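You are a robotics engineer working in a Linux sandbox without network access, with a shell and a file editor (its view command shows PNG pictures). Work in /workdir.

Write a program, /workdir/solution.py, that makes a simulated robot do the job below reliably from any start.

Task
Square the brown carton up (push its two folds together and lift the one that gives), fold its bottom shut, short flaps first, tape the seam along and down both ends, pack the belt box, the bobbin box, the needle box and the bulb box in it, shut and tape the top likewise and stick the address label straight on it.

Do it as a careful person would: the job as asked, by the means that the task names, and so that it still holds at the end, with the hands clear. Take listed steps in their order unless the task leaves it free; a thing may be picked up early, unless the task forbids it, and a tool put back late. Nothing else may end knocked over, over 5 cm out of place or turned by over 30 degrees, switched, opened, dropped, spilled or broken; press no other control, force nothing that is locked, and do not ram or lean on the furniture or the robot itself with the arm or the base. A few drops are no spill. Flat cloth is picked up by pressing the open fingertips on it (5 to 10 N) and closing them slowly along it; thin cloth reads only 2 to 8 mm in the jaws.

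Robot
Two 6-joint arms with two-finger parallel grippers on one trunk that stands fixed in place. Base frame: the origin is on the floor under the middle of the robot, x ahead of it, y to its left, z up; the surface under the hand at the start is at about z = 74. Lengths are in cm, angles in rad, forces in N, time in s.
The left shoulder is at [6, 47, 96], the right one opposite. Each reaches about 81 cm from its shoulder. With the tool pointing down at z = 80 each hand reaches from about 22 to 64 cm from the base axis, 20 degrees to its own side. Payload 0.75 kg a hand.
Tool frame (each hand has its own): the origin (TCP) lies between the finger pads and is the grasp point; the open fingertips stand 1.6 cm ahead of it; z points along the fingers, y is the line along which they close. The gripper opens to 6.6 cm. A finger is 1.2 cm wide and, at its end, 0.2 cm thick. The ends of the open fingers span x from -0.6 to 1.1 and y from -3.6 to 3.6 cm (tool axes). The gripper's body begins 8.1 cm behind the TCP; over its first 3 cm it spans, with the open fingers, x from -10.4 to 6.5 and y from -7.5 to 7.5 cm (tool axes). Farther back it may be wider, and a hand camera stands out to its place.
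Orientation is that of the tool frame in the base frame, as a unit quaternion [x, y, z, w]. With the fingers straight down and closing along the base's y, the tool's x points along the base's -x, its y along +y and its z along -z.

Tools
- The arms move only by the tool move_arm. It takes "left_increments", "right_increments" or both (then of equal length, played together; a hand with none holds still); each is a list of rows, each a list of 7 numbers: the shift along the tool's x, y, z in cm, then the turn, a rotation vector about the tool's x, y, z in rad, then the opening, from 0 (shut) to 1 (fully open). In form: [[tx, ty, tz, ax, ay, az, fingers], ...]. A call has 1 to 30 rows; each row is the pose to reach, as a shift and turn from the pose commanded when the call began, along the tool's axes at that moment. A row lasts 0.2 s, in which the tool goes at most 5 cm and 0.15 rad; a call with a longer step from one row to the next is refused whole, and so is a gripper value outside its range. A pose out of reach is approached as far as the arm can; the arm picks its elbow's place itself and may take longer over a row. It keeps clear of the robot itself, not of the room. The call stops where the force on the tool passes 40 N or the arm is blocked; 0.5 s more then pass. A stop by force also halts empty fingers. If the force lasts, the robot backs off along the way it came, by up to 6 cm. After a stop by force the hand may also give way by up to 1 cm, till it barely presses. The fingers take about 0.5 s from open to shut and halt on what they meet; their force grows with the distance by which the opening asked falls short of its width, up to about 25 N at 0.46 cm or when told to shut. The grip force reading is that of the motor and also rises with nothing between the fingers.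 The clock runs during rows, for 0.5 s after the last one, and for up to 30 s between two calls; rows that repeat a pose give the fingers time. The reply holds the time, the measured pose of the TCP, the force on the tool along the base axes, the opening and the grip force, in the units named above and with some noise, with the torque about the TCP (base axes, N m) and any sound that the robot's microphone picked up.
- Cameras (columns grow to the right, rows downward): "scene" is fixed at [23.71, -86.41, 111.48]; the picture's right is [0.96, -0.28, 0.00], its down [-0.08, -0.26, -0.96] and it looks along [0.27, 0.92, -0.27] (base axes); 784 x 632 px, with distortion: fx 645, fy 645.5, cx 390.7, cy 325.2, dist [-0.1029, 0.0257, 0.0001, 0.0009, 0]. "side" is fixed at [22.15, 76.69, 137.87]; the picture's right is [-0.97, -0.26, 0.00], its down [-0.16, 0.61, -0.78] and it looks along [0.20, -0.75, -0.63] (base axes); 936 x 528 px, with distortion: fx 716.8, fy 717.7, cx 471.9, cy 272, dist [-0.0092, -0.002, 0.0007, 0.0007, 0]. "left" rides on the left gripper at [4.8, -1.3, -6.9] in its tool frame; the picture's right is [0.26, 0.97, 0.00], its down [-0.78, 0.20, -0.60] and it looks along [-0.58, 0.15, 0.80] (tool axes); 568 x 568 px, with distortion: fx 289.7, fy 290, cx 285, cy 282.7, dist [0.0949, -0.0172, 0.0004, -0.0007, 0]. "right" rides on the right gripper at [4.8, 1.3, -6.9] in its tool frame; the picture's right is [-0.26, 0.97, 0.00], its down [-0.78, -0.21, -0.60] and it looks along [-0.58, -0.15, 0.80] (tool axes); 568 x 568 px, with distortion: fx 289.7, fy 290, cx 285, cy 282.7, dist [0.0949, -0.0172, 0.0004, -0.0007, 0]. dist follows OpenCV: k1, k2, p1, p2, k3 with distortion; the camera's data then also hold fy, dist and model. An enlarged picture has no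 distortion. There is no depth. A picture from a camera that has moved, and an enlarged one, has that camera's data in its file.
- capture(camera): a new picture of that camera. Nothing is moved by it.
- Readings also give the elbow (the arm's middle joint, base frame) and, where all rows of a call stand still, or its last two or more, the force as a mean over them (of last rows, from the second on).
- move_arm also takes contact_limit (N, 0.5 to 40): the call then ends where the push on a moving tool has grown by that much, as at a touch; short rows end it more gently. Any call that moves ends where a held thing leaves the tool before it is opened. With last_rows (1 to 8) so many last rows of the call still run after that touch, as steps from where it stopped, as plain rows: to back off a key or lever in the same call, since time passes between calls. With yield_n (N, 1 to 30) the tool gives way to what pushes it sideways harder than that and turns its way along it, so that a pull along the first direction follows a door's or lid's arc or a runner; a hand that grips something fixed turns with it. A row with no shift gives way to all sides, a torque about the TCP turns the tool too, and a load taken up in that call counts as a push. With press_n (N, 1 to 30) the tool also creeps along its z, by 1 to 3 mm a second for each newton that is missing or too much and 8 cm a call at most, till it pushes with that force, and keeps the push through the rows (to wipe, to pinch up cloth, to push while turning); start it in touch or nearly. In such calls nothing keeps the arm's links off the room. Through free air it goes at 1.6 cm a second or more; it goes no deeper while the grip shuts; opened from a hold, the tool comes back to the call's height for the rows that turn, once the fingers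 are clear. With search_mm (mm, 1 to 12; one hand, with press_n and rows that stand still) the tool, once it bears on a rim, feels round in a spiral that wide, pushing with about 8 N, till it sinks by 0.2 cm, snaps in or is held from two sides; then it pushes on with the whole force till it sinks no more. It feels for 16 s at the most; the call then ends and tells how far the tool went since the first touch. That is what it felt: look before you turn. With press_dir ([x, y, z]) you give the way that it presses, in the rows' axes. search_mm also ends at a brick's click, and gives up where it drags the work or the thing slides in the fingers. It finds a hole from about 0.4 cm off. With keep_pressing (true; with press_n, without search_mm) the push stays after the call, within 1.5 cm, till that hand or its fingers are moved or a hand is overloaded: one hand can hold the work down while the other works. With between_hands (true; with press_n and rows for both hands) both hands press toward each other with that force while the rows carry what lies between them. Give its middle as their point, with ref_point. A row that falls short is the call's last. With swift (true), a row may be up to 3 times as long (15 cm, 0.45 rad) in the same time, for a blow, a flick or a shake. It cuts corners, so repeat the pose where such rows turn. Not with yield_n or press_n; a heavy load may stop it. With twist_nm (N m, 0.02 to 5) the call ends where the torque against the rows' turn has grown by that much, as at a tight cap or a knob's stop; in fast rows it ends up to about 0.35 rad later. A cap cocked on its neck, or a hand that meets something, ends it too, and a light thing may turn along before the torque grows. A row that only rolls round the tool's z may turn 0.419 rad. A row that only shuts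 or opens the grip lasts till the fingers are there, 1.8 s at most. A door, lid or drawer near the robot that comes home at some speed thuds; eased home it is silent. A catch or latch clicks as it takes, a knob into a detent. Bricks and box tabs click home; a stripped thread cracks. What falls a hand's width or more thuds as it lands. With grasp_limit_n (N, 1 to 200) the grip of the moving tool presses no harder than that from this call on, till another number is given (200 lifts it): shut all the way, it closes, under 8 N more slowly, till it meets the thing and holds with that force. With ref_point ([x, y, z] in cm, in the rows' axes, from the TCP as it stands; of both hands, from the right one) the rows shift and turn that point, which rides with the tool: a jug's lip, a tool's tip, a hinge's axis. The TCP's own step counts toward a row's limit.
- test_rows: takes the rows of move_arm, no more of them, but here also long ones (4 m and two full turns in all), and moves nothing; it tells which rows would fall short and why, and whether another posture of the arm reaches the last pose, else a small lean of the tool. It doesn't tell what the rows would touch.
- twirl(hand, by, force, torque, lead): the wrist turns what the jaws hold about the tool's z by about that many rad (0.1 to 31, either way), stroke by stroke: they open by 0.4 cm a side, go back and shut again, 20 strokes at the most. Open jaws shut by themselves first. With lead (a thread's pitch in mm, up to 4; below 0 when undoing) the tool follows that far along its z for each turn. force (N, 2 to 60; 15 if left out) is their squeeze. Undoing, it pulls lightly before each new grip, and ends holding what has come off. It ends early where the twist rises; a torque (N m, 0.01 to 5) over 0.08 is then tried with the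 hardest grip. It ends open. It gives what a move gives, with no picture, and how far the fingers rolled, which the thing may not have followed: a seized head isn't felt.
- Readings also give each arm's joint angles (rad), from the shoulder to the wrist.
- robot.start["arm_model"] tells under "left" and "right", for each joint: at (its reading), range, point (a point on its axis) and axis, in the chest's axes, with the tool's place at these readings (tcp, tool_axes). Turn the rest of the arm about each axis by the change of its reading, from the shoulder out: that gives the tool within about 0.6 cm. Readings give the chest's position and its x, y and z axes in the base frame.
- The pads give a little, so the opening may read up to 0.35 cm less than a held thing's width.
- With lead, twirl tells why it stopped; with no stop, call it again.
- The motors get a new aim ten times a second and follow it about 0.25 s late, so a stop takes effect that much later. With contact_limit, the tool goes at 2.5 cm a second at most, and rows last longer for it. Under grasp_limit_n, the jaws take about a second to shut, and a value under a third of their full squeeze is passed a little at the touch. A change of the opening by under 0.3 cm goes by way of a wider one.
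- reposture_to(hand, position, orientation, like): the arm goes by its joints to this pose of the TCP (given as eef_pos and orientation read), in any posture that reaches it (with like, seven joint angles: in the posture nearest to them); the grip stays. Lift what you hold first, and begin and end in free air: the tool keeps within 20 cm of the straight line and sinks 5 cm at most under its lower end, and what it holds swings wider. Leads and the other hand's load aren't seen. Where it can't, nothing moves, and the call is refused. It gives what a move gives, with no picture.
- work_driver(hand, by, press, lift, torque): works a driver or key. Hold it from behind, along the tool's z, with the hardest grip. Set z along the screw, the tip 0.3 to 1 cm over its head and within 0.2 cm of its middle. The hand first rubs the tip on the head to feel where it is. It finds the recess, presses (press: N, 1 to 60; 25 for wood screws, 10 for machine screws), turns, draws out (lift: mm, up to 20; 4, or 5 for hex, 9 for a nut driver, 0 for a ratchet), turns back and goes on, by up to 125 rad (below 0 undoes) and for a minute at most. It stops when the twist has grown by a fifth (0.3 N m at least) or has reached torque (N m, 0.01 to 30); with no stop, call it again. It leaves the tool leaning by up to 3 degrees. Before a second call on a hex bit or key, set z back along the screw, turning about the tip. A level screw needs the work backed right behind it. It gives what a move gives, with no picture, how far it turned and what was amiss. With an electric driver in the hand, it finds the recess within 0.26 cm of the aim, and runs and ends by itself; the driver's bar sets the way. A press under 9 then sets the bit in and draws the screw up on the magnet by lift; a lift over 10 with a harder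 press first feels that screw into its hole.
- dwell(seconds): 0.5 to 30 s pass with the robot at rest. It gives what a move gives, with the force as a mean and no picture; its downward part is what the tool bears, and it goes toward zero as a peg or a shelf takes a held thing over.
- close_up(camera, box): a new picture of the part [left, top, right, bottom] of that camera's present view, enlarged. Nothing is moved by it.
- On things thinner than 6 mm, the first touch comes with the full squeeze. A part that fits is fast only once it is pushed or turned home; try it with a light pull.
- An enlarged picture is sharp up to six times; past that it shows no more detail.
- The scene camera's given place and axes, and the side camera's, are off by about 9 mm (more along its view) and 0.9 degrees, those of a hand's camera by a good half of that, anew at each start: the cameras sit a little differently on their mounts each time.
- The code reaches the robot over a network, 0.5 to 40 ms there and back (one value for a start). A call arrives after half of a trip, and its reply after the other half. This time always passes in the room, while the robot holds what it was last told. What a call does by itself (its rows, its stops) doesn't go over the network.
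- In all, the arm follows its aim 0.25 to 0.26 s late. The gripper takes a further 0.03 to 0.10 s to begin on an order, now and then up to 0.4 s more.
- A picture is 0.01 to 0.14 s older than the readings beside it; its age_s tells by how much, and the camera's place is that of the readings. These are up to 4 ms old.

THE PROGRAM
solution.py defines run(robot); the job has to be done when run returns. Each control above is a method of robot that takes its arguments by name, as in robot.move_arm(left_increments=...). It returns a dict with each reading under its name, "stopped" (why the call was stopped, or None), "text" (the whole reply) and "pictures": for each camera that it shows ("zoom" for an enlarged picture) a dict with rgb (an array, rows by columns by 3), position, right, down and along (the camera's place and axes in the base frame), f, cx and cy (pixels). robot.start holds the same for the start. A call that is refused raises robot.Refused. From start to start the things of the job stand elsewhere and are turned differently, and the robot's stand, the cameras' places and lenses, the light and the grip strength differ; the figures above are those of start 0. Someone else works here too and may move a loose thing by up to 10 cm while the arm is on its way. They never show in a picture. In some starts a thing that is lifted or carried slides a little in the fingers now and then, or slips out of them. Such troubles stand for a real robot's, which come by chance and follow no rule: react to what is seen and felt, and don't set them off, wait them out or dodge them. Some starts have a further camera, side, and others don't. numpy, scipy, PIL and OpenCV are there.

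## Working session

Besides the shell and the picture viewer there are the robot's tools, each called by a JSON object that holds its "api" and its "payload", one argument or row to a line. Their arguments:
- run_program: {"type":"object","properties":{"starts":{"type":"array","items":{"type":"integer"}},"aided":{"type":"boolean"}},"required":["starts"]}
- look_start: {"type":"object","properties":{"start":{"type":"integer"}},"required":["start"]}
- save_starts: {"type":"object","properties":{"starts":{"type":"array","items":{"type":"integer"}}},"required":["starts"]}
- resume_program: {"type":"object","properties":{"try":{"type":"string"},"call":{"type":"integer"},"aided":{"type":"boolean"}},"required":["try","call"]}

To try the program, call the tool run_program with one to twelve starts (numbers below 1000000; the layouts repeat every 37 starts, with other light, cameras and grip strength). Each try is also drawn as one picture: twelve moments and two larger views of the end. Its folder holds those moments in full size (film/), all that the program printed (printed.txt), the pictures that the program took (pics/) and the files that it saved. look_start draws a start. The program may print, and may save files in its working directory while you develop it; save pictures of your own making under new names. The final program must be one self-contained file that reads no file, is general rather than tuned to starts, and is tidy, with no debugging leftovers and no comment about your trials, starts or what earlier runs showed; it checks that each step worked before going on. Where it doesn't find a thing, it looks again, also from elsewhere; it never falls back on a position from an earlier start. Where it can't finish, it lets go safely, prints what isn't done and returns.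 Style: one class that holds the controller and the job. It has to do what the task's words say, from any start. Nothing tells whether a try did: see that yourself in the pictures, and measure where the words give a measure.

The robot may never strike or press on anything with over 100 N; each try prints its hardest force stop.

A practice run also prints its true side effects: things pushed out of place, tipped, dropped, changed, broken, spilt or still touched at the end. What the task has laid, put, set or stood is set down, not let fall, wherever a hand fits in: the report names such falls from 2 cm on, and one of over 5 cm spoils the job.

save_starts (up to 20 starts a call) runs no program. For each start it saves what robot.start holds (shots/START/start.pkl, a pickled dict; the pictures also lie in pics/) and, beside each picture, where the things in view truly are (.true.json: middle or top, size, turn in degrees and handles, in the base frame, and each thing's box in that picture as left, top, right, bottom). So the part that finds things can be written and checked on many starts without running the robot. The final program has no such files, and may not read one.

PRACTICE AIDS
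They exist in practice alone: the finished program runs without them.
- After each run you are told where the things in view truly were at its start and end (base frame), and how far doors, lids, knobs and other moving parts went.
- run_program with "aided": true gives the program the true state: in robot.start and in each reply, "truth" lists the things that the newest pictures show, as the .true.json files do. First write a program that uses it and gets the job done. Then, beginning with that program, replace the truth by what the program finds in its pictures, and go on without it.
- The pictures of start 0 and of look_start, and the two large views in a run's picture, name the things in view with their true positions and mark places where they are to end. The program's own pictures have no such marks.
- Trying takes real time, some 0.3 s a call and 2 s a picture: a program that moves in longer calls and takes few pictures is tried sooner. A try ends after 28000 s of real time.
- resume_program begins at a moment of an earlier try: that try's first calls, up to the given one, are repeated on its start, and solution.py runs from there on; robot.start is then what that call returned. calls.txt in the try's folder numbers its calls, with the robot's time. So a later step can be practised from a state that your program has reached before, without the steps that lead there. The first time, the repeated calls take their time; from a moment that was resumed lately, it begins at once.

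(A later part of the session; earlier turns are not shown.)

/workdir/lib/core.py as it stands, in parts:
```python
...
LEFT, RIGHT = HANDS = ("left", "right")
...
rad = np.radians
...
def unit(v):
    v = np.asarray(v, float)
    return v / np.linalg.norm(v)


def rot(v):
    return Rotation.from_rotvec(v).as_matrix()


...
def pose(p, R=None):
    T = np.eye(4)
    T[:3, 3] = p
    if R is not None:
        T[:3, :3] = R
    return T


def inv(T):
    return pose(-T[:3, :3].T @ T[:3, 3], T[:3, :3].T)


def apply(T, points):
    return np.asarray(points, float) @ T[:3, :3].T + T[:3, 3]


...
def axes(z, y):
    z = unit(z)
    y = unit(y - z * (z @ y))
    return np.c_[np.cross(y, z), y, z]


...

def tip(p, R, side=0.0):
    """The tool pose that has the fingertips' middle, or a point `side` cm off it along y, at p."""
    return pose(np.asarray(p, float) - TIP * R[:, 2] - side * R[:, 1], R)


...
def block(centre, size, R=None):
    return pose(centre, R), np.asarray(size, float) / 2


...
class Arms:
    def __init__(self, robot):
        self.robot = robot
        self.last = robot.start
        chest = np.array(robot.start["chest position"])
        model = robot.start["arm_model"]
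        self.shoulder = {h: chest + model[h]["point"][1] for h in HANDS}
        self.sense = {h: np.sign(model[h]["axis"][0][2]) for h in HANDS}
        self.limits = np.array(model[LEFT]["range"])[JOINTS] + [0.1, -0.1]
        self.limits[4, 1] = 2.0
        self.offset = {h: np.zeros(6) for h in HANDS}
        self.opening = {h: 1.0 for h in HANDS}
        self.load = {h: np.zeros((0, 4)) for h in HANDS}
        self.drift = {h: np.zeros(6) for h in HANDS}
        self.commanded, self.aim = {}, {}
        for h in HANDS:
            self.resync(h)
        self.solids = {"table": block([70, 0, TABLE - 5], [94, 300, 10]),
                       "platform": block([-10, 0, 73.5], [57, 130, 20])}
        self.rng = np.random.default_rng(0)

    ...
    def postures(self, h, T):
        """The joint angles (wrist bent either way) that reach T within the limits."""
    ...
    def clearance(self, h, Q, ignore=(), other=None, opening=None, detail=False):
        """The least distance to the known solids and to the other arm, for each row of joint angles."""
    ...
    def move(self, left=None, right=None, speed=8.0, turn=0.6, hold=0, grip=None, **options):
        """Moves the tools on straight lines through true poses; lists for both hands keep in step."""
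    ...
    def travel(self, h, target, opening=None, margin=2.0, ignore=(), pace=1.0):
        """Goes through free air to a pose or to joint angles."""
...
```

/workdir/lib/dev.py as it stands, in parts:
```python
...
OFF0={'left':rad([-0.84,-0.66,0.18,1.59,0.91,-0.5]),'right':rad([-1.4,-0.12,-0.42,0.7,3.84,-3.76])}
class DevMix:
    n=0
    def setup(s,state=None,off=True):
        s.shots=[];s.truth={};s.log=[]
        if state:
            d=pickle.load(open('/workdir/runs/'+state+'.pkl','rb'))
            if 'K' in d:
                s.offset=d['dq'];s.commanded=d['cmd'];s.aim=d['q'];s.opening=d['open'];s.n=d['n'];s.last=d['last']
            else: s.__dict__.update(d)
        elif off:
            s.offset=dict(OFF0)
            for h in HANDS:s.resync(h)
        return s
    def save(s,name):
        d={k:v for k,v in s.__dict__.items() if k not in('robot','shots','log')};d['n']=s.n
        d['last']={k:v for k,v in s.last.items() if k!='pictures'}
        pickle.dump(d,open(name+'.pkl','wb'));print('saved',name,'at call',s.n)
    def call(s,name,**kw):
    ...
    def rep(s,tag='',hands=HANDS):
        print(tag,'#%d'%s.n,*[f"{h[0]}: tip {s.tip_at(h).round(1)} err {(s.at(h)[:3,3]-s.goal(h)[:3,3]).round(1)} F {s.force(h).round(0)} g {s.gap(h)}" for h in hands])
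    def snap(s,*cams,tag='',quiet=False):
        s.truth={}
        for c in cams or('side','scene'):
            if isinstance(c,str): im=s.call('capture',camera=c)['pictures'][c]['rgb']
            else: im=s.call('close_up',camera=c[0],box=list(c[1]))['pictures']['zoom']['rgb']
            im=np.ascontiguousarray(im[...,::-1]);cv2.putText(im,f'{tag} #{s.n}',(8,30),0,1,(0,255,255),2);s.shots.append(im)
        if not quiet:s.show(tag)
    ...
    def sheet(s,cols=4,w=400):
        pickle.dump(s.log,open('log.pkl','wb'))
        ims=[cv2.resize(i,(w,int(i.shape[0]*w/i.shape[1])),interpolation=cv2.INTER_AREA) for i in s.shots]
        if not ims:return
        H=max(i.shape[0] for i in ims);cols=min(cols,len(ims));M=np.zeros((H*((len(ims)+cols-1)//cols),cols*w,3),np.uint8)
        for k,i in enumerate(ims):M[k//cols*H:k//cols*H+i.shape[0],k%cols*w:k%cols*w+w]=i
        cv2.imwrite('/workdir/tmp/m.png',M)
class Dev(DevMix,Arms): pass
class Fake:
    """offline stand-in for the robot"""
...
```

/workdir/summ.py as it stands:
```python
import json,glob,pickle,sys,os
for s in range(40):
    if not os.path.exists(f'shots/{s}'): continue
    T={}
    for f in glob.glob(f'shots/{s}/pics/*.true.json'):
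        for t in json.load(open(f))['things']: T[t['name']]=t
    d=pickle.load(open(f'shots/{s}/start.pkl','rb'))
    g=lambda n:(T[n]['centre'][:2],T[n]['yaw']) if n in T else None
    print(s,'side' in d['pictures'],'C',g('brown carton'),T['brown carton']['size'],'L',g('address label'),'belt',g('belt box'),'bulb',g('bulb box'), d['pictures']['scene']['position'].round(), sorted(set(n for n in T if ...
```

View /workdir/start0/pics/000_scene.png

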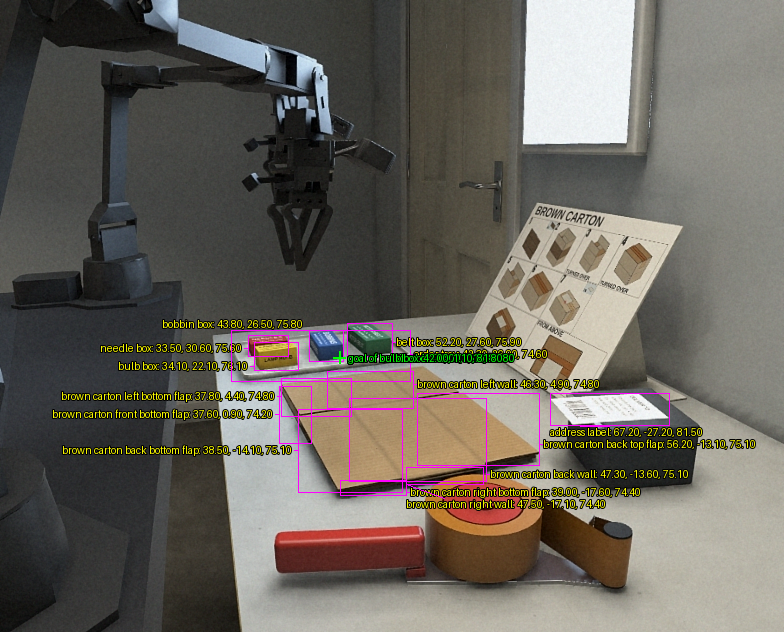

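View /workdir/tmp/m.png

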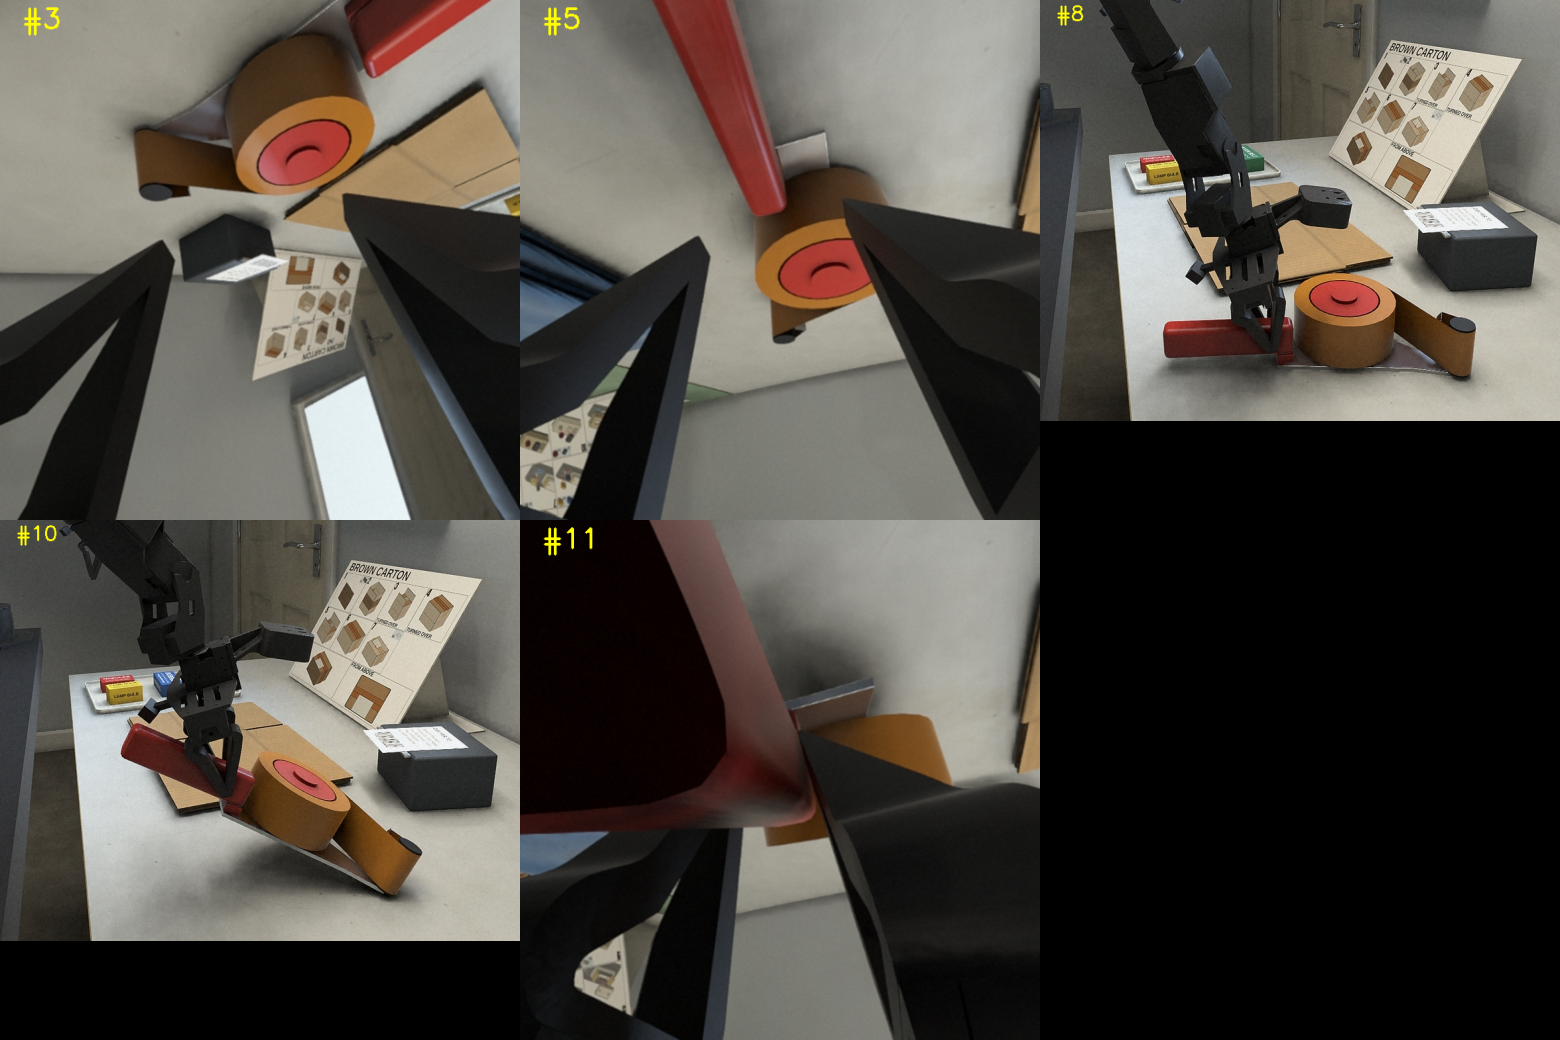

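```bash
cd /workdir; python summ.py; cat shots/0/*.true.json 2>/dev/null | head -c 100; ls shots/0 shots/0/pics; python - <<'E'
import json
for t in json.load(open('/workdir/shots/0/pics/000_side.true.json')): print(t)
E
```

```text
0 True C ([46.5, 1.4], -87.0) [22.0, 10.1, 0.4] L ([67.2, -27.2], -101.0) belt ([52.2, 27.6], -84.0) bulb ([34.1, 22.1], 7.0) [ 24. -86. 111.] []
1 True C ([43.5, -1.1], -92.0) [22.0, 10.1, 0.4] L ([68.3, -31.3], -83.0) belt ([50.6, 22.9], -88.0) bulb ([32.1, 18.7], 3.0) [  4. 114. 121.] []
2 True C ([45.4, -12.1], -90.0) [22.0, 10.1, 0.4] L ([67.3, -37.2], -77.0) belt ([51.7, 20.0], -77.0) bulb ([34.3, 12.4], 14.0) [  5. -90. 116.] []
3 True C ([49.9, 3.3], -92.0) [22.0, 10.1, 0.4] L ([71.2, -20.6], -88.0) belt ([59.5, 30.8], -90.0) bulb ([40.8, 27.3], 1.0) [ -3. 115. 122.] []
4 True C ([44.6, -8.4], -91.0) [22.0, 10.1, 0.4] L ([69.3, -35.8], -99.0) belt ([54.3, 18.9], -79.0) bulb ([36.7, 11.8], 12.0) [ -1. 109. 112.] []
5 True C ([40.1, 0.1], -79.0) [22.0, 10.1, 0.4] L ([61.9, -27.4], -90.0) belt ([49.3, 24.7], -89.0) bulb ([30.8, 20.6], 2.0) [ 22. -86. 104.] []
6 True C ([43.2, 4.2], -81.0) [22.0, 10.1, 0.4] L ([66.7, -21.8], -110.0) belt ([52.8, 33.0], -95.0) bulb ([33.9, 30.9], -4.0) [  9. -74. 119.] []
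7 True C ([43.9, -7.6], -75.0) [22.0, 10.1, 0.4] L ([67.2, -35.8], -83.0) belt ([53.8, 17.5], -87.0) bulb ([35.4, 12.8], 4.0) [-21.  51. 115.] []
8 True C ([41.4, -3.0], -90.0) [22.0, 10.1, 0.4] L ([66.7, -27.9], -87.0) belt ([51.8, 25.6], -96.0) bulb ([32.9, 23.8], -5.0) [ 13. -78. 124.] []
9 True C ([44.4, -8.7], -84.0) [22.0, 10.1, 0.4] L ([65.0, -36.5], -82.0) belt ([54.9, 14.5], -88.0) bulb ([36.4, 10.2], 3.0) [ 23. -89. 125.] []
10 True C ([41.4, -8.0], -90.0) [22.0, 10.1, 0.4] L ([66.8, -30.6], -87.0) belt ([53.2, 26.0], -77.0) bulb ([35.8, 18.3], 14.0) [ 32.  83. 124.] []
11 True C ([43.6, 0.7], -90.0) [22.0, 10.1, 0.4] L ([64.3, -25.8], -98.0) belt ([51.8, 25.0], -94.0) bulb ([32.9, 22.7], -3.0) [ 20. 121. 121.] []
12 True C ([42.7, 3.0], -92.0) [22.0, 10.1, 0.4] L ([64.3, -21.2], -85.0) belt ([51.8, 31.7], -87.0) bulb ([33.5, 27.0], 4.0) [   9. -103.  139.] []
13 True C ([39.6, 4.1], -90.0) [22.0, 10.1, 0.4] L ([64.1, -25.7], -83.0) belt ([51.9, 27.3], -89.0) bulb ([33.3, 23.3], 2.0) [  8.  81. 115.] []
14 True C ([45.7, -0.9], -88.0) [22.0, 10.1, 0.4] L ([67.2, -27.6], -80.0) belt ([53.1, 25.7], -88.0) bulb ([34.6, 21.3], 3.0) [  5. -78. 118.] []
15 True C ([46.3, -6.3], -91.0) [22.0, 10.1, 0.4] L ([65.7, -32.5], -88.0) belt ([35.9, 30.7], 85.0) bulb ([54.7, 32.9], 176.0) [  1. 112. 134.] []
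16 True C ([37.7, -2.9], -90.0) [22.0, 10.1, 0.4] L ([61.8, -31.4], -81.0) belt ([49.2, 25.2], -75.0) bulb ([32.1, 16.9], 16.0) [ 13.  84. 105.] []
17 True C ([48.5, -5.5], -86.0) [22.0, 10.1, 0.4] L ([73.2, -31.2], -99.0) belt ([55.8, 23.3], -89.0) bulb ([37.2, 19.3], 2.0) [ 34.  86. 111.] []
18 True C ([40.9, 11.7], -85.0) [22.0, 10.1, 0.4] L ([58.7, -15.1], -86.0) belt ([47.6, 36.6], -84.0) bulb ([29.5, 31.0], 7.0) [ -5. 123. 120.] []
19 True C ([43.2, -9.0], -82.0) [22.0, 10.1, 0.4] L ([65.7, -36.3], -92.0) belt ([51.6, 18.6], -88.0) bulb ([33.1, 14.4], 3.0) [ 20.  75. 119.] []
20 True C ([44.4, -8.4], -105.0) [22.0, 10.1, 0.4] L ([67.5, -35.7], -91.0) belt ([53.8, 17.8], -86.0) bulb ([35.5, 12.8], 5.0) [  5.  66. 127.] []
21 True C ([48.6, 8.5], -89.0) [22.0, 10.1, 0.4] L ([69.4, -16.5], -87.0) belt ([59.3, 37.0], -88.0) bulb ([40.8, 32.8], 3.0) [ 39.  98. 108.] []
22 True C ([47.5, -1.9], -96.0) [22.0, 10.1, 0.4] L ([69.9, -26.5], -79.0) belt ([56.7, 25.8], -91.0) bulb ([38.0, 22.3], 0.0) [  4.  78. 108.] []
23 True C ([45.7, 6.5], -80.0) [22.0, 10.1, 0.4] L ([67.5, -20.4], -98.0) belt ([50.9, 33.5], -89.0) bulb ([32.4, 29.6], 2.0) [  6. 122. 138.] []
24 True C ([43.6, -1.1], -82.0) [22.0, 10.1, 0.4] L ([64.5, -26.0], -81.0) belt ([53.3, 26.3], -90.0) bulb ([34.6, 22.7], 1.0) [ 24.  84. 119.] []
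25 True C ([43.7, -5.8], -82.0) [22.0, 10.1, 0.4] L ([63.7, -30.2], -91.0) belt ([54.8, 20.5], -91.0) bulb ([36.0, 17.3], 0.0) [  10. -119.  112.] []
26 True C ([48.5, -2.5], -83.0) [22.0, 10.1, 0.4] L ([72.6, -30.1], -87.0) belt ([56.6, 21.5], -96.0) bulb ([37.6, 19.9], -5.0) [ 28.  84. 115.] []
27 True C ([37.2, -3.2], -95.0) [22.0, 10.1, 0.4] L ([58.8, -30.8], -84.0) belt ([47.8, 20.4], -86.0) bulb ([29.4, 15.6], 5.0) [ 12.  79. 106.] []
28 True C ([44.6, -0.2], -86.0) [22.0, 10.1, 0.4] L ([66.5, -26.5], -86.0) belt ([50.3, 28.4], -89.0) bulb ([31.6, 24.5], 2.0) [  5. 119. 124.] []
29 True C ([39.2, -0.7], -82.0) [22.0, 10.1, 0.4] L ([61.0, -26.1], -102.0) belt ([49.4, 27.8], -81.0) bulb ([31.5, 21.3], 10.0) [  -9. -151.  133.] []
30 True C ([44.1, -12.6], -91.0) [22.0, 10.1, 0.4] L ([66.7, -35.4], -92.0) belt ([52.1, 17.7], -85.0) bulb ([33.9, 12.3], 6.0) [ 15.  73. 121.] []
31 True C ([48.1, 4.3], -83.0) [22.0, 10.1, 0.4] L ([72.6, -21.9], -90.0) belt ([58.5, 30.9], -87.0) bulb ([40.0, 26.3], 4.0) [ 16. -75. 116.] []
32 True C ([43.5, -1.4], -93.0) [22.0, 10.1, 0.4] L ([65.2, -25.3], -99.0) belt ([51.4, 24.6], -89.0) bulb ([32.8, 20.8], 2.0) [ 12. 118. 118.] []
33 True C ([39.4, 5.1], -99.0) [22.0, 10.1, 0.4] L ([58.8, -21.2], -85.0) belt ([47.8, 32.1], -86.0) bulb ([29.4, 27.3], 5.0) [  1.  80. 123.] []
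34 True C ([43.7, -2.3], -87.0) [22.0, 10.1, 0.4] L ([66.3, -27.5], -83.0) belt ([53.5, 25.4], -97.0) bulb ([34.6, 24.0], -6.0) [ -4. 156. 128.] []
35 True C ([44.2, 6.9], -95.0) [22.0, 10.1, 0.4] L ([62.8, -19.5], -90.0) belt ([51.8, 31.5], -88.0) bulb ([33.3, 27.1], 3.0) [  5.  85. 113.] []
36 True C ([44.0, -8.9], -89.0) [22.0, 10.1, 0.4] L ([65.2, -38.1], -92.0) belt ([53.5, 17.9], -95.0) bulb ([34.6, 15.9], -4.0) [ 14. -87. 124.] []
37 True C ([46.5, 1.4], -87.0) [22.0, 10.1, 0.4] L ([67.2, -27.2], -101.0) belt ([52.2, 27.6], -84.0) bulb ([34.1, 22.1], 7.0) [ 33.  88. 117.] []
38 True C ([43.5, -1.1], -92.0) [22.0, 10.1, 0.4] L ([68.3, -31.3], -83.0) belt ([50.6, 22.9], -88.0) bulb ([32.1, 18.7], 3.0) [ 25. -86. 127.] []
39 True C ([45.4, -12.2], -90.0) [22.0, 10.1, 0.4] L ([67.3, -37.3], -77.0) belt ([51.7, 20.0], -77.0) bulb ([34.3, 12.4], 14.0) [ -8.  99. 139.] []
shots/0:
pics
start.pkl

shots/0/pics:
000_left.json
000_left.png
000_left.true.json
000_right.json
000_right.png
000_right.true.json
000_scene.json
000_scene.png
000_scene.true.json
000_side.json
000_side.png
000_side.true.json
time_s
things
```

```bash
cd /workdir; python - <<'E'
import json
for c in ('side','scene'):
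  d=json.load(open(f'/workdir/shots/0/pics/000_{c}.true.json'))
  for t in d['things']:
    if c=='side' or 'gun' in t['name']: print(t)
E
ls runs/026_start0 runs/026_start0/pics; tail -30 runs/026_start0/printed.txt; ls pics tmp
```

```text
{'name': 'brown carton', 'centre': [46.5, 1.4, 74.2], 'size': [22.0, 10.1, 0.4], 'yaw': -87.0, 'tilt': 0, 'foot_top_z': [74.0, 74.3], 'box': [379, 314, 456, 328]}
{'name': 'belt box', 'centre': [52.2, 27.6, 75.9], 'size': [11.0, 5.0, 3.0], 'yaw': -84.0, 'tilt': 0, 'foot_top_z': [74.4, 77.4], 'box': [283, 345, 358, 438]}
{'name': 'brown carton inside', 'top': [42.0, 1.1, 81.8], 'size': [20.8, 13.8], 'yaw': -87.0}
{'name': 'bobbin box', 'centre': [43.8, 26.5, 75.8], 'size': [9.5, 4.5, 2.8], 'yaw': -89.0, 'tilt': 0, 'foot_top_z': [74.4, 77.2], 'box': [362, 356, 427, 441]}
{'name': 'needle box', 'centre': [33.5, 30.6, 75.6], 'size': [7.0, 4.0, 2.4], 'yaw': 2.0, 'tilt': 0, 'foot_top_z': [74.4, 76.8], 'box': [438, 418, 510, 473]}
{'name': 'bulb box', 'centre': [34.1, 22.1, 76.1], 'size': [6.8, 3.4, 3.4], 'yaw': 7.0, 'tilt': 0, 'foot_top_z': [74.4, 77.8], 'box': [456, 360, 519, 407]}
{'name': 'address label', 'centre': [67.2, -27.2, 81.5], 'size': [7.6, 11.4, 0.0], 'yaw': -101.0, 'tilt': 0, 'foot_top_z': [81.4, 81.6], 'box': [327, 101, 407, 133]}
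{'name': 'brown carton back bottom flap', 'centre': [38.5, -14.1, 75.1], 'handles': [[35.7, -17.8, 75.1]], 'moves': 'turns', 'axis': [0.06, -1.0, 0.0], 'pivot': [42.3, -13.9, 75.1], 'now': 0.0, 'shut_open': [90.0, 0.0], 'box': [478, 174, 546, 258]}
{'name': 'brown carton right bottom flap', 'centre': [39.0, -17.6, 74.4], 'handles': [[35.9, -15.4, 74.4]], 'moves': 'turns', 'axis': [-0.06, 1.0, -0.03], 'pivot': [42.9, -17.4, 74.4], 'now': -0.0, 'shut_open': [90.0, 0.0]}
{'name': 'brown carton back wall', 'centre': [47.3, -13.6, 75.1], 'moves': 'turns', 'axis': [-1.0, -0.06, 0.0], 'pivot': [47.9, -24.6, 74.9], 'now': 178.0, 'shut_open': [90.0, 0.0], 'box': [408, 168, 502, 253]}
{'name': 'brown carton front bottom flap', 'centre': [37.6, 0.9, 74.2], 'handles': [[34.4, 4.2, 74.2]], 'moves': 'turns', 'axis': [-0.06, 1.0, 0.0], 'pivot': [41.4, 1.1, 74.2], 'now': 0.0, 'shut_open': [90.0, 0.0], 'box': [456, 235, 535, 335]}
{'name': 'brown carton right wall', 'centre': [47.5, -17.1, 74.4], 'moves': 'turns', 'axis': [-1.0, -0.06, 0.0], 'pivot': [47.1, -9.6, 74.3], 'now': 2.0, 'shut_open': [90.0, 0.0]}
{'name': 'brown carton left bottom flap', 'centre': [37.8, 4.4, 74.8], 'handles': [[35.0, 1.8, 74.9]], 'moves': 'turns', 'axis': [0.06, -1.0, 0.03], 'pivot': [41.6, 4.6, 74.8], 'now': 0.0, 'shut_open': [90.0, 0.0], 'box': [453, 253, 526, 331]}
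{'name': 'order tray', 'centre': [42.3, 26.9, 74.6], 'size': [20.0, 30.0, 1.2], 'yaw': -86.0, 'tilt': 0, 'foot_top_z': [74.0, 75.2], 'box': [250, 331, 547, 507]}
{'name': 'brown carton left wall', 'centre': [46.3, 4.9, 74.8], 'moves': 'turns', 'axis': [-1.0, -0.06, 0.0], 'pivot': [46.7, -2.6, 74.9], 'now': 2.0, 'shut_open': [90.0, 0.0], 'box': [382, 244, 474, 326]}
{'name': 'brown carton back top flap', 'centre': [56.2, -13.1, 75.1], 'handles': [[59.2, -12.9, 75.1]], 'moves': 'turns', 'axis': [-0.06, 1.0, 0.0], 'pivot': [52.4, -13.3, 75.1], 'now': 0.0, 'shut_open': [90.0, 0.0], 'box': [360, 163, 439, 244]}
runs/026_start0:
calls.txt
film
film.png
held.pkl
log.pkl
open.pkl
pics
printed.txt
solution.py

runs/026_start0/pics:
000_left.json
000_left.png
000_right.json
000_right.png
000_scene.json
000_scene.png
000_side.json
000_side.png
003_right.json
003_right.png
006_right.json
006_right.png
009_zoom.json
009_zoom.png
012_zoom.json
012_zoom.png
013_right.json
013_right.png
down #6 r: tip [ 37.6 -39.   76.1] err [-0.3  0.5  0.2] F [-4. -0.  5.] g 5.28
saved open at call 6
shut #7 r: tip [ 37.7 -39.2  76. ] err [-0.2  0.3  0.1] F [-6. -2.  5.] g 2.2
23.7
   T  carton[46.5, 1.4, 74.2]y-87.0t0 rw:2 pe gun[42.7, -38.2, 76.9]y-13.0t0
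up #9 r: tip [ 37.1 -39.4  84.8] err [-0.8  0.2 -1.1] F [  1.   1. -12.] g 2.17
   T  carton[46.5, 1.4, 74.2]y-87.0t0 rw:2 pe gun[41.9, -38.1, 83.3]y-11.0t28
saved held at call 11
pics:

tmp:
cal.pkl
m.png
m2.png
pics.pkl
```

```bash
cd /workdir; cat lib/vis.py; cat an2.py | head -80
python - <<'E'
import pickle
s=pickle.load(open('/workdir/shots/0/start.pkl','rb'))
for k,v in s['pictures'].items(): print(k,{a:b for a,b in v.items() if a!='rgb'})
print([k for k in s])
E
```

```text
import numpy as np, cv2
from base import *
def cam_pose(c): 
    return pose(c['position'],Ro.from_matrix(np.array([c['right'],c['down'],c['along']]).T).as_matrix())
def proj(c,P,T=None):
    if T is None:T=cam_pose(c)
    X=(np.atleast_2d(P)-T[:3,3])@T[:3,:3]
    x=X[:,0]/X[:,2];y=X[:,1]/X[:,2];k=c.get('dist',np.zeros(5));r2=x*x+y*y
    s=1+k[0]*r2+k[1]*r2*r2
    xd=x*s+2*k[2]*x*y+k[3]*(r2+2*x*x);yd=y*s+k[2]*(r2+2*y*y)+2*k[3]*x*y
    return np.c_[c['f']*xd+c['cx'],c.get('fy',c['f'])*yd+c['cy']]
def norm_pts(c,uv):
    Km=np.array([[c['f'],0,c['cx']],[0,c.get('fy',c['f']),c['cy']],[0,0,1.]])
    return cv2.undistortPointsIter(np.asarray(uv,float).reshape(-1,1,2),Km,np.asarray(c.get('dist',np.zeros(5)),float),None,None,(3,30,1e-9)).reshape(-1,2)
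def rays(c,uv,T=None):
    if T is None:T=cam_pose(c)
    n=norm_pts(c,uv);d=np.c_[n,np.ones(len(n))]@T[:3,:3].T
    return d/np.linalg.norm(d,axis=1)[:,None]
def on_plane(c,uv,z,T=None):
    if T is None:T=cam_pose(c)
    d=rays(c,uv,T);return T[:3,3]+d*((z-T[2,3])/d[:,2])[:,None]
def top_view(c,z,x0,x1,y0,y1,s,T=None):
    X,Y=np.meshgrid(np.arange(x1,x0,-1/s),np.arange(y1,y0,-1/s),indexing='ij')
    P=np.c_[X.ravel(),Y.ravel(),np.full(X.size,z)]
    u=proj(c,P,T).astype(np.float32).reshape(*X.shape,2)
    return cv2.remap(c['rgb'],u[...,0],u[...,1],cv2.INTER_LINEAR)
import sys; sys.path.insert(0,'/workdir/lib')
from vis import *
from scipy.optimize import least_squares
from scipy.ndimage import map_coordinates
np.set_printoptions(precision=2,suppress=True,linewidth=200)
st,log=pickle.load(open(sys.argv[1],'rb'))
# flat carton frame: u along length (toward +y), v toward +x
C=np.array([47.0,-6.1]);yaw=np.radians(3.3)
def W(u,v,z): return np.array([C[0]+v*np.cos(yaw)-u*np.sin(yaw),C[1]+v*np.sin(yaw)+u*np.cos(yaw),z])
def ztop(u): return 75.28 if u<3.5 else 75.28-(u-3.5)*0.035
hv=12.6
segs=[]
for s in(-1,1):
    for a,b in((-18,3),(4.3,17.5)):
        segs.append((W(a,s*hv,ztop(a)),W(b,s*hv,ztop(b)),W(a,s*(hv+1),ztop(a))-W(a,s*hv,ztop(a))))
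for s in(-1,1):
    for a,b in((-12,-5.5),(5.5,12)):
        u=s*18.2
        segs.append((W(u,a,ztop(u)),W(u,b,ztop(u)),W(u+s,a,0)-W(u,a,0)))
P=np.concatenate([np.linspace(a,b,25) for a,b,n in segs]);N=np.concatenate([[n]*25 for a,b,n in segs]);D=np.concatenate([[unit(b-a)]*25 for a,b,n in segs])
out={}
for h in HANDS:
  out[h]=[]
  for k,(G,r,p) in enumerate(log):
    c=p[h];T0=cam_pose(c);im=c['rgb'].astype(float)
    br=cv2.GaussianBlur(im[...,0]-im[...,2],(0,0),0.7);val=im.max(2)
    v=np.zeros(6)
    Tof=lambda v: pose(T0[:3,3]+v[3:],rot(v[:3])@T0[:3,:3])
    for rad in (30,15,6,3,3):
        T=Tof(v);u=proj(c,P,T);t=proj(c,P+D*.1,T)-u;t/=np.linalg.norm(t,axis=1)[:,None];n=np.c_[-t[:,1],t[:,0]]
        n*=np.sign(((proj(c,P+N*.1,T)-u)*n).sum(1))[:,None]
        s=np.arange(-rad-2,rad+2.01,0.25);S=u[:,None]+n[:,None]*s[None,:,None]
        pr=map_coordinates(br,[S[...,1],S[...,0]],order=1,mode='nearest');pv=map_coordinates(val,[S[...,1],S[...,0]],order=1,mode='constant')
        g=pr[:,:-8]-pr[:,8:];i=g.argmax(1);e=u+n*s[i+4][:,None]
        so=e+n*8;ok=(g.max(1)>12)&(map_coordinates(val,[so[:,1],so[:,0]],order=1)>70)
        f=lambda v:np.r_[((proj(c,P[ok],Tof(v))-e[ok])*n[ok]).sum(1),v[:3]*5,v[3:]*.3]
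        R=least_squares(f,v,loss='cauchy',f_scale=max(rad/5,.7));v=R.x
    M=read_pose(r,h);Tt=Tof(v)@inv(T0)@M;E=inv(M)@Tt
    gd=np.abs(R.fun[:ok.sum()])<1;out[h].append((np.array(r[h+"_joint angles"])[J6],M,Tt,np.median(np.abs(R.fun)),ok.sum(),P[ok][gd],e[ok][gd],n[ok][gd],{a:b for a,b in c.items() if a!="rgb"},r))
    if k<14:print(h,k,ok.sum(),np.median(np.abs(R.fun)).round(2),'base',np.degrees(v[:3]),Tt[:3,3]-M[:3,3],'tool',np.degrees(rotvec(E[:3,:3])),E[:3,3])
pickle.dump(out,open('tmp/cal.pkl','wb'))
scene {'position': array([ 23.71, -86.41, 111.48]), 'right': array([ 0.9587, -0.2845,  0.    ]), 'down': array([-0.0764, -0.2575, -0.9633]), 'along': array([ 0.2741,  0.9234, -0.2686]), 'f': 645.0, 'cx': 390.7, 'cy': 325.2, 'fy': 645.5, 'dist': array([-1.029e-01,  2.570e-02,  1.000e-04,  9.000e-04,  0.000e+00]), 'model': 'radial', 'age_s': 0.109}
right {'position': array([ 28.97,  -8.98, 106.12]), 'right': array([ 0.2512,  0.9678, -0.019 ]), 'down': array([ 0.7843, -0.192 ,  0.5899]), 'along': array([ 0.5673, -0.163 , -0.8072]), 'f': 289.7, 'cx': 285.0, 'cy': 282.7, 'fy': 290.0, 'dist': array([ 0.0949, -0.0172,  0.0004, -0.0007,  0.    ]), 'model': 'radial', 'age_s': 0.022}
left {'position': array([ 31.81,  19.14, 110.38]), 'right': array([-0.2519,  0.9676,  0.0183]), 'down': array([0.7852, 0.1933, 0.5883]), 'along': array([ 0.5657,  0.1626, -0.8085]), 'f': 289.7, 'cx': 285.0, 'cy': 282.7, 'fy': 290.0, 'dist': array([ 0.0949, -0.0172,  0.0004, -0.0007,  0.    ]), 'model': 'radial', 'age_s': 0.038}
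side {'position': array([ 22.15,  76.69, 137.87]), 'right': array([-0.9667, -0.256 ,  0.    ]), 'down': array([-0.1604,  0.6056, -0.7794]), 'along': array([ 0.1996, -0.7535, -0.6265]), 'f': 716.8, 'cx': 471.9, 'cy': 272.0, 'fy': 717.7, 'dist': array([-0.0092, -0.002 ,  0.0007,  0.0007,  0.    ]), 'model': 'radial', 'age_s': 0.101}
['stopped', 'text', 't', 'left_eef_pos', 'left_orientation', 'left_contact_force', 'left_torque', 'left_finger_gap', 'left_grip_force', 'left_joint angles', 'left_elbow', 'right_eef_pos', 'right_orientation', 'right_contact_force', 'right_torque', 'right_finger_gap', 'right_grip_force', 'right_joint angles', 'right_elbow', 'chest position', 'chest axes', 'pictures', 'arm_model']
```

```bash
cd /workdir; python - <<'E'
s=open('lib/core.py').read()
s=s.replace('''def tip(p, R, side=0.0):''','''def camera_pose(picture):
    return pose(picture["position"], Rotation.from_matrix(np.c_[picture["right"], picture["down"], picture["along"]]).as_matrix())


def tip(p, R, side=0.0):''')
s=s.replace('''        self.solids = {"table"''','''        self.mount = {h: inv(self.commanded[h]) @ camera_pose(robot.start["pictures"][h]) for h in HANDS}
        self.solids = {"table"''')
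s+='''
    def viewpoint(self, h, eye, target, margin=2.0, ignore=()):
        """The nearest free posture that has the hand's camera at `eye`, looking at `target`."""
        along = unit(np.asarray(target, float) - eye)
        first = axes(along, X if abs(along[0]) < 0.9 else Z)
        options = [q for roll in np.arange(0, 6.28, 0.2)
                   for q in self.postures(h, pose(eye, first @ rot(Z * roll)) @ inv(self.mount[h])) if abs(q[4]) > 0.25]
        if options:
            options = np.array(options)
            options = options[self.clearance(h, options, ignore) > margin]
        if not len(options):
            return None
        return min(options, key=lambda q: np.linalg.norm(q - self.aim[h]))
'''
open('lib/core.py','w').write(s)
s=open('lib/dev.py').read()
s=s.replace("        s.shots=[];s.truth={};s.log=[]\n","        s.shots=[];s.truth={};s.log=[]\n")
s=s.replace("class DevMix:\n    n=0\n","""class DevMix:
    n=0
    def __init__(s,robot):
        if 'left' not in robot.start.get('pictures',{}) or 'arm_model' not in robot.start or 'right' not in robot.start['pictures']:
            st=pickle.load(open('/workdir/shots/0/start.pkl','rb'));real=robot.start
            class R: pass
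            r=R();r.start=st;super().__init__(r);s.robot=robot
            if 'left_eef_pos' in real: s.last=real
        else: super().__init__(robot)
""")
open('lib/dev.py','w').write(s)
E
cat > solution.py <<'E'
import sys; sys.path.insert(0,'/workdir/lib')
from dev import *
SC=('scene',(160,160,700,630));SD=('side',(380,40,680,240))
def run(robot):
    c=Dev(robot).setup()
    try: job(c)
    finally: c.sheet(3,520)
def job(c):
    G=pose([42.5,-38.8,76.9],rot(Z*rad(-12)));gx,gy=G[:3,0],G[:3,1]
    c.solids['gun']=block(G[:3,3],[31,13,6],G[:3,:3]);c.solids['feeder']=block([69,-27,78],[12,12,8]);c.solids['carton']=block([47,-6,75],[26,38,2])
    c.travel(LEFT,pose([30,35,100],axes(-Z,Y)))
    for e in ([12.5,-3.5,17],[8,8,13],[13,10,9],[6,-14,12],[20,2,14],[20,-8,14]):
        q=c.viewpoint(RIGHT,apply(G,e),apply(G,[12.5,-3.5,0]),1.5)
        print(e,q)
        if q is not None: c.travel(RIGHT,q);c.snap(('right',(184,150,384,350)),quiet=True,tag=str(e))
E
python - <<'E'
import sys; sys.path.insert(0,'/workdir/lib')
from dev import *
c=Dev(Fake()).setup()
G=pose([42.5,-38.8,76.9],rot(Z*rad(-12)))
c.solids['gun']=block(G[:3,3],[31,13,6],G[:3,:3]);c.solids['feeder']=block([69,-27,78],[12,12,8]);c.solids['carton']=block([47,-6,75],[26,38,2])
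for e in ([12.5,-3.5,17],[8,8,13],[13,10,9],[6,-14,12],[20,2,14],[20,-8,14]):
    print(e,c.viewpoint(RIGHT,apply(G,e),apply(G,[12.5,-3.5,0]),1.5))
E
```

```text
[12.5, -3.5, 17] [-0.17  0.78  1.19  0.54  1.54  0.65]
[8, 8, 13] [ 0.23  0.6   1.46 -0.13  1.13  1.4 ]
[13, 10, 9] None
[6, -14, 12] [-0.4   0.77  1.51  0.86  1.48 -0.53]
[20, 2, 14] [-0.04  0.89  0.94  0.31  1.52  1.84]
[20, -8, 14] [-0.31  0.89  1.18  0.86  1.48  1.47]
```

{"api": "run_program", "payload": {
  "starts": [0]
}}

```text
start 0: the program ran to its end; ended at 16 s after 11 calls; force stops 0; side effects: none; picture: runs/027_start0/film.png
truly, at the start (base frame, cm): brown carton middle [46.5, 1.4, 74.2], turned -87.0 degrees; belt box middle [52.2, 27.6, 75.9], turned -84.0 degrees; brown carton inside top [42.0, 1.1, 81.8], turned -87.0 degrees; bobbin box middle [43.8, 26.5, 75.8], turned -89.0 degrees; needle box middle [33.5, 30.6, 75.6], turned 2.0 degrees; bulb box middle [34.1, 22.1, 76.1], turned 7.0 degrees; address label middle [67.2, -27.2, 81.5], turned -101.0 degrees; brown carton back bottom flap middle [38.5, -14.1, 75.1], turned to 0.0 degrees (shut 90.0, open 0.0); brown carton right bottom flap middle [39.0, -17.6, 74.4], turned to -0.0 degrees (shut 90.0, open 0.0); brown carton back wall middle [47.3, -13.6, 75.1], turned to 178.0 degrees (shut 90.0, open 0.0); brown carton front bottom flap middle [37.6, 0.9, 74.2], turned to 0.0 degrees (shut 90.0, open 0.0); brown carton right wall middle [47.5, -17.1, 74.4], turned to 2.0 degrees (shut 90.0, open 0.0); brown carton left bottom flap middle [37.8, 4.4, 74.8], turned to 0.0 degrees (shut 90.0, open 0.0); order tray middle [42.3, 26.9, 74.6], turned -86.0 degrees; brown carton left wall middle [46.3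, 4.9, 74.8], turned to 2.0 degrees (shut 90.0, open 0.0); brown carton back top flap middle [56.2, -13.1, 75.1], turned to 0.0 degrees (shut 90.0, open 0.0)
truly, at the end (base frame, cm): brown carton middle [46.5, 1.4, 74.2], turned -87.0 degrees; belt box middle [52.2, 27.6, 75.9], turned -84.0 degrees; brown carton inside top [42.0, 1.1, 81.8], turned -87.0 degrees; bobbin box middle [43.8, 26.5, 75.8], turned -89.0 degrees; needle box middle [33.5, 30.6, 75.6], turned 2.0 degrees; bulb box middle [34.1, 22.1, 76.1], turned 7.0 degrees; address label middle [67.2, -27.2, 81.5], turned -101.0 degrees; red tape gun middle [42.5, -38.8, 76.9], turned -12.0 degrees; label feeder middle [69.8, -27.7, 77.7], turned -101.0 degrees; folded blue t-shirt middle [43.9, -66.1, 75.0], turned -91.0 degrees; folded blue t-shirt middle [42.9, -66.5, 77.1], turned -89.0 degrees; order tray middle [42.3, 26.9, 74.6], turned -86.0 degrees; brown carton right top flap middle [56.0, -16.6, 74.4], turned to -0.0 degrees (shut 90.0, open 0.0); brown carton right wall middle [47.5, -17.1, 74.4], turned to 2.0 degrees (shut 90.0, open 0.0); brown carton back top flap middle [56.2, -13.1, 75.1], turned to 0.0 degrees (shut 90.0, open 0.0); brown carton back wall middle [47.3, -13.6, 75.1], turned to 178.0 degrees (shut 90.0, open 0.0)
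truly, parts that move: brown carton back bottom flap turns from 90 (shut) to 0 (open) degrees: 0 at the start, 0 to 0 on the way, 0 at the end; brown carton right bottom flap turns from 90 (shut) to 0 (open) degrees: -0 at the start, -0 to -0 on the way, -0 at the end; brown carton back wall turns from 90 (shut) to 0 (open) degrees: 178 at the start, 178 to 178 on the way, 178 at the end; brown carton front bottom flap turns from 90 (shut) to 0 (open) degrees: 0 at the start, 0 to 0 on the way, 0 at the end; brown carton right wall turns from 90 (shut) to 0 (open) degrees: 2 at the start, 2 to 2 on the way, 2 at the end; brown carton left bottom flap turns from 90 (shut) to 0 (open) degrees: 0 at the start, 0 to 0 on the way, 0 at the end; brown carton left wall turns from 90 (shut) to 0 (open) degrees: 2 at the start, 2 to 2 on the way, 2 at the end; brown carton back top flap turns from 90 (shut) to 0 (open) degrees: 0 at the start, 0 to 0 on the way, 0 at the end
[12.5, -3.5, 17] [-0.17  0.78  1.19  0.54  1.54  0.65]
[8, 8, 13] [ 0.23  0.6   1.46 -0.13  1.13  1.4 ]
[13, 10, 9] None
[6, -14, 12] [-0.46  0.8   1.6   1.06  1.49 -0.35]
[20, 2, 14] [-0.05  1.01  0.75  0.36  1.71  1.69]
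[20, -8, 14] [-0.31  0.99  1.02  0.87  1.64  1.35]
```

View /workdir/tmp/m.png

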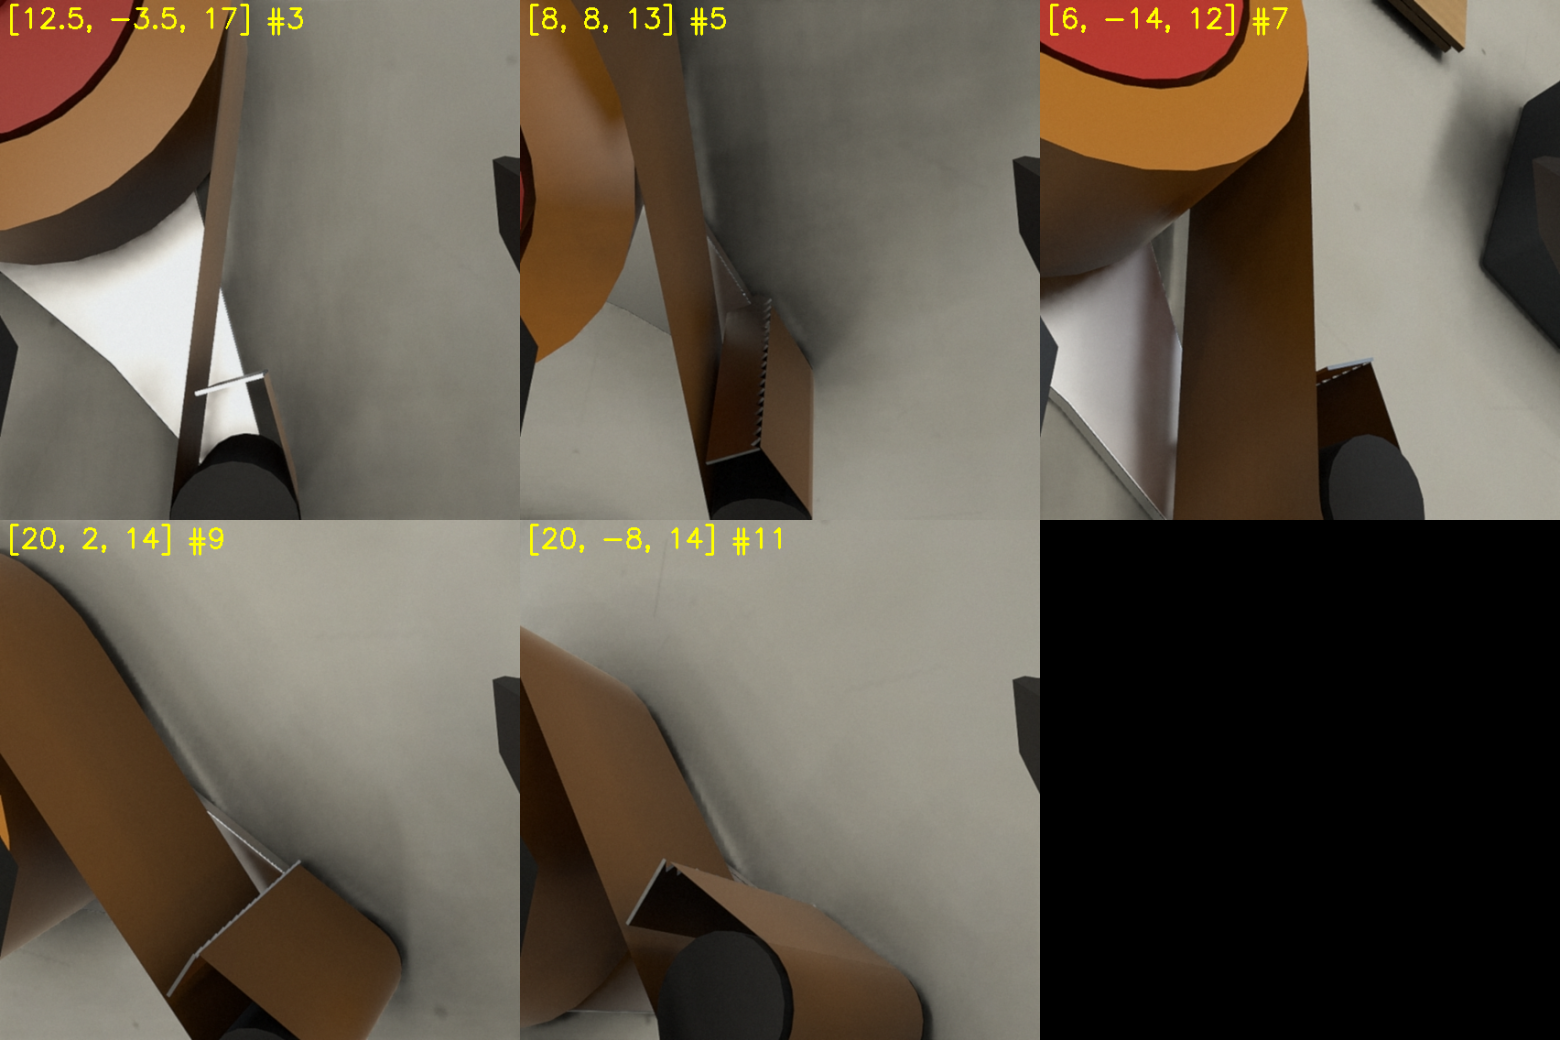

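```bash
cd /workdir
cat > solution.py <<'E'
import sys; sys.path.insert(0,'/workdir/lib')
from dev import *
SC=('scene',(160,160,700,630));SD=('side',(380,40,680,240))
def run(robot):
    c=Dev(robot).setup()
    try: job(c)
    finally: c.sheet(4,400)
def job(c):
    G=pose([42.5,-38.8,76.9],rot(Z*rad(-12)));gx,gy=G[:3,0],G[:3,1]
    c.solids['gun']=block(G[:3,3],[31,13,6],G[:3,:3])
    c.travel(LEFT,pose([30,35,100],axes(-Z,Y)))
    R=axes(-Z+gx*.3,gy);p=apply(G,[-4.8,-1.9,-2.7])
    c.travel(RIGHT,tip(p-R[:,2]*8,R),opening=.8)
    c.move(right=tip(p,R),hold=1);c.rep('down',[RIGHT]);c.save('open')
    c.move(grip={RIGHT:0},hold=4);c.rep('shut',[RIGHT]);print(c.last['right_grip_force']);c.snap(('scene',(330,500,470,620)))
    c.move(right=tip(p+Z*5,R),speed=3,hold=2);c.rep('up',[RIGHT]);c.snap(SC)
    c.move(right=tip(p+Z*10,R),speed=3,hold=2);c.rep('up',[RIGHT]);c.snap(SC)
    c.call('dwell',seconds=4);c.snap(SC);c.save('held')
E
```

```text
(no output)
```

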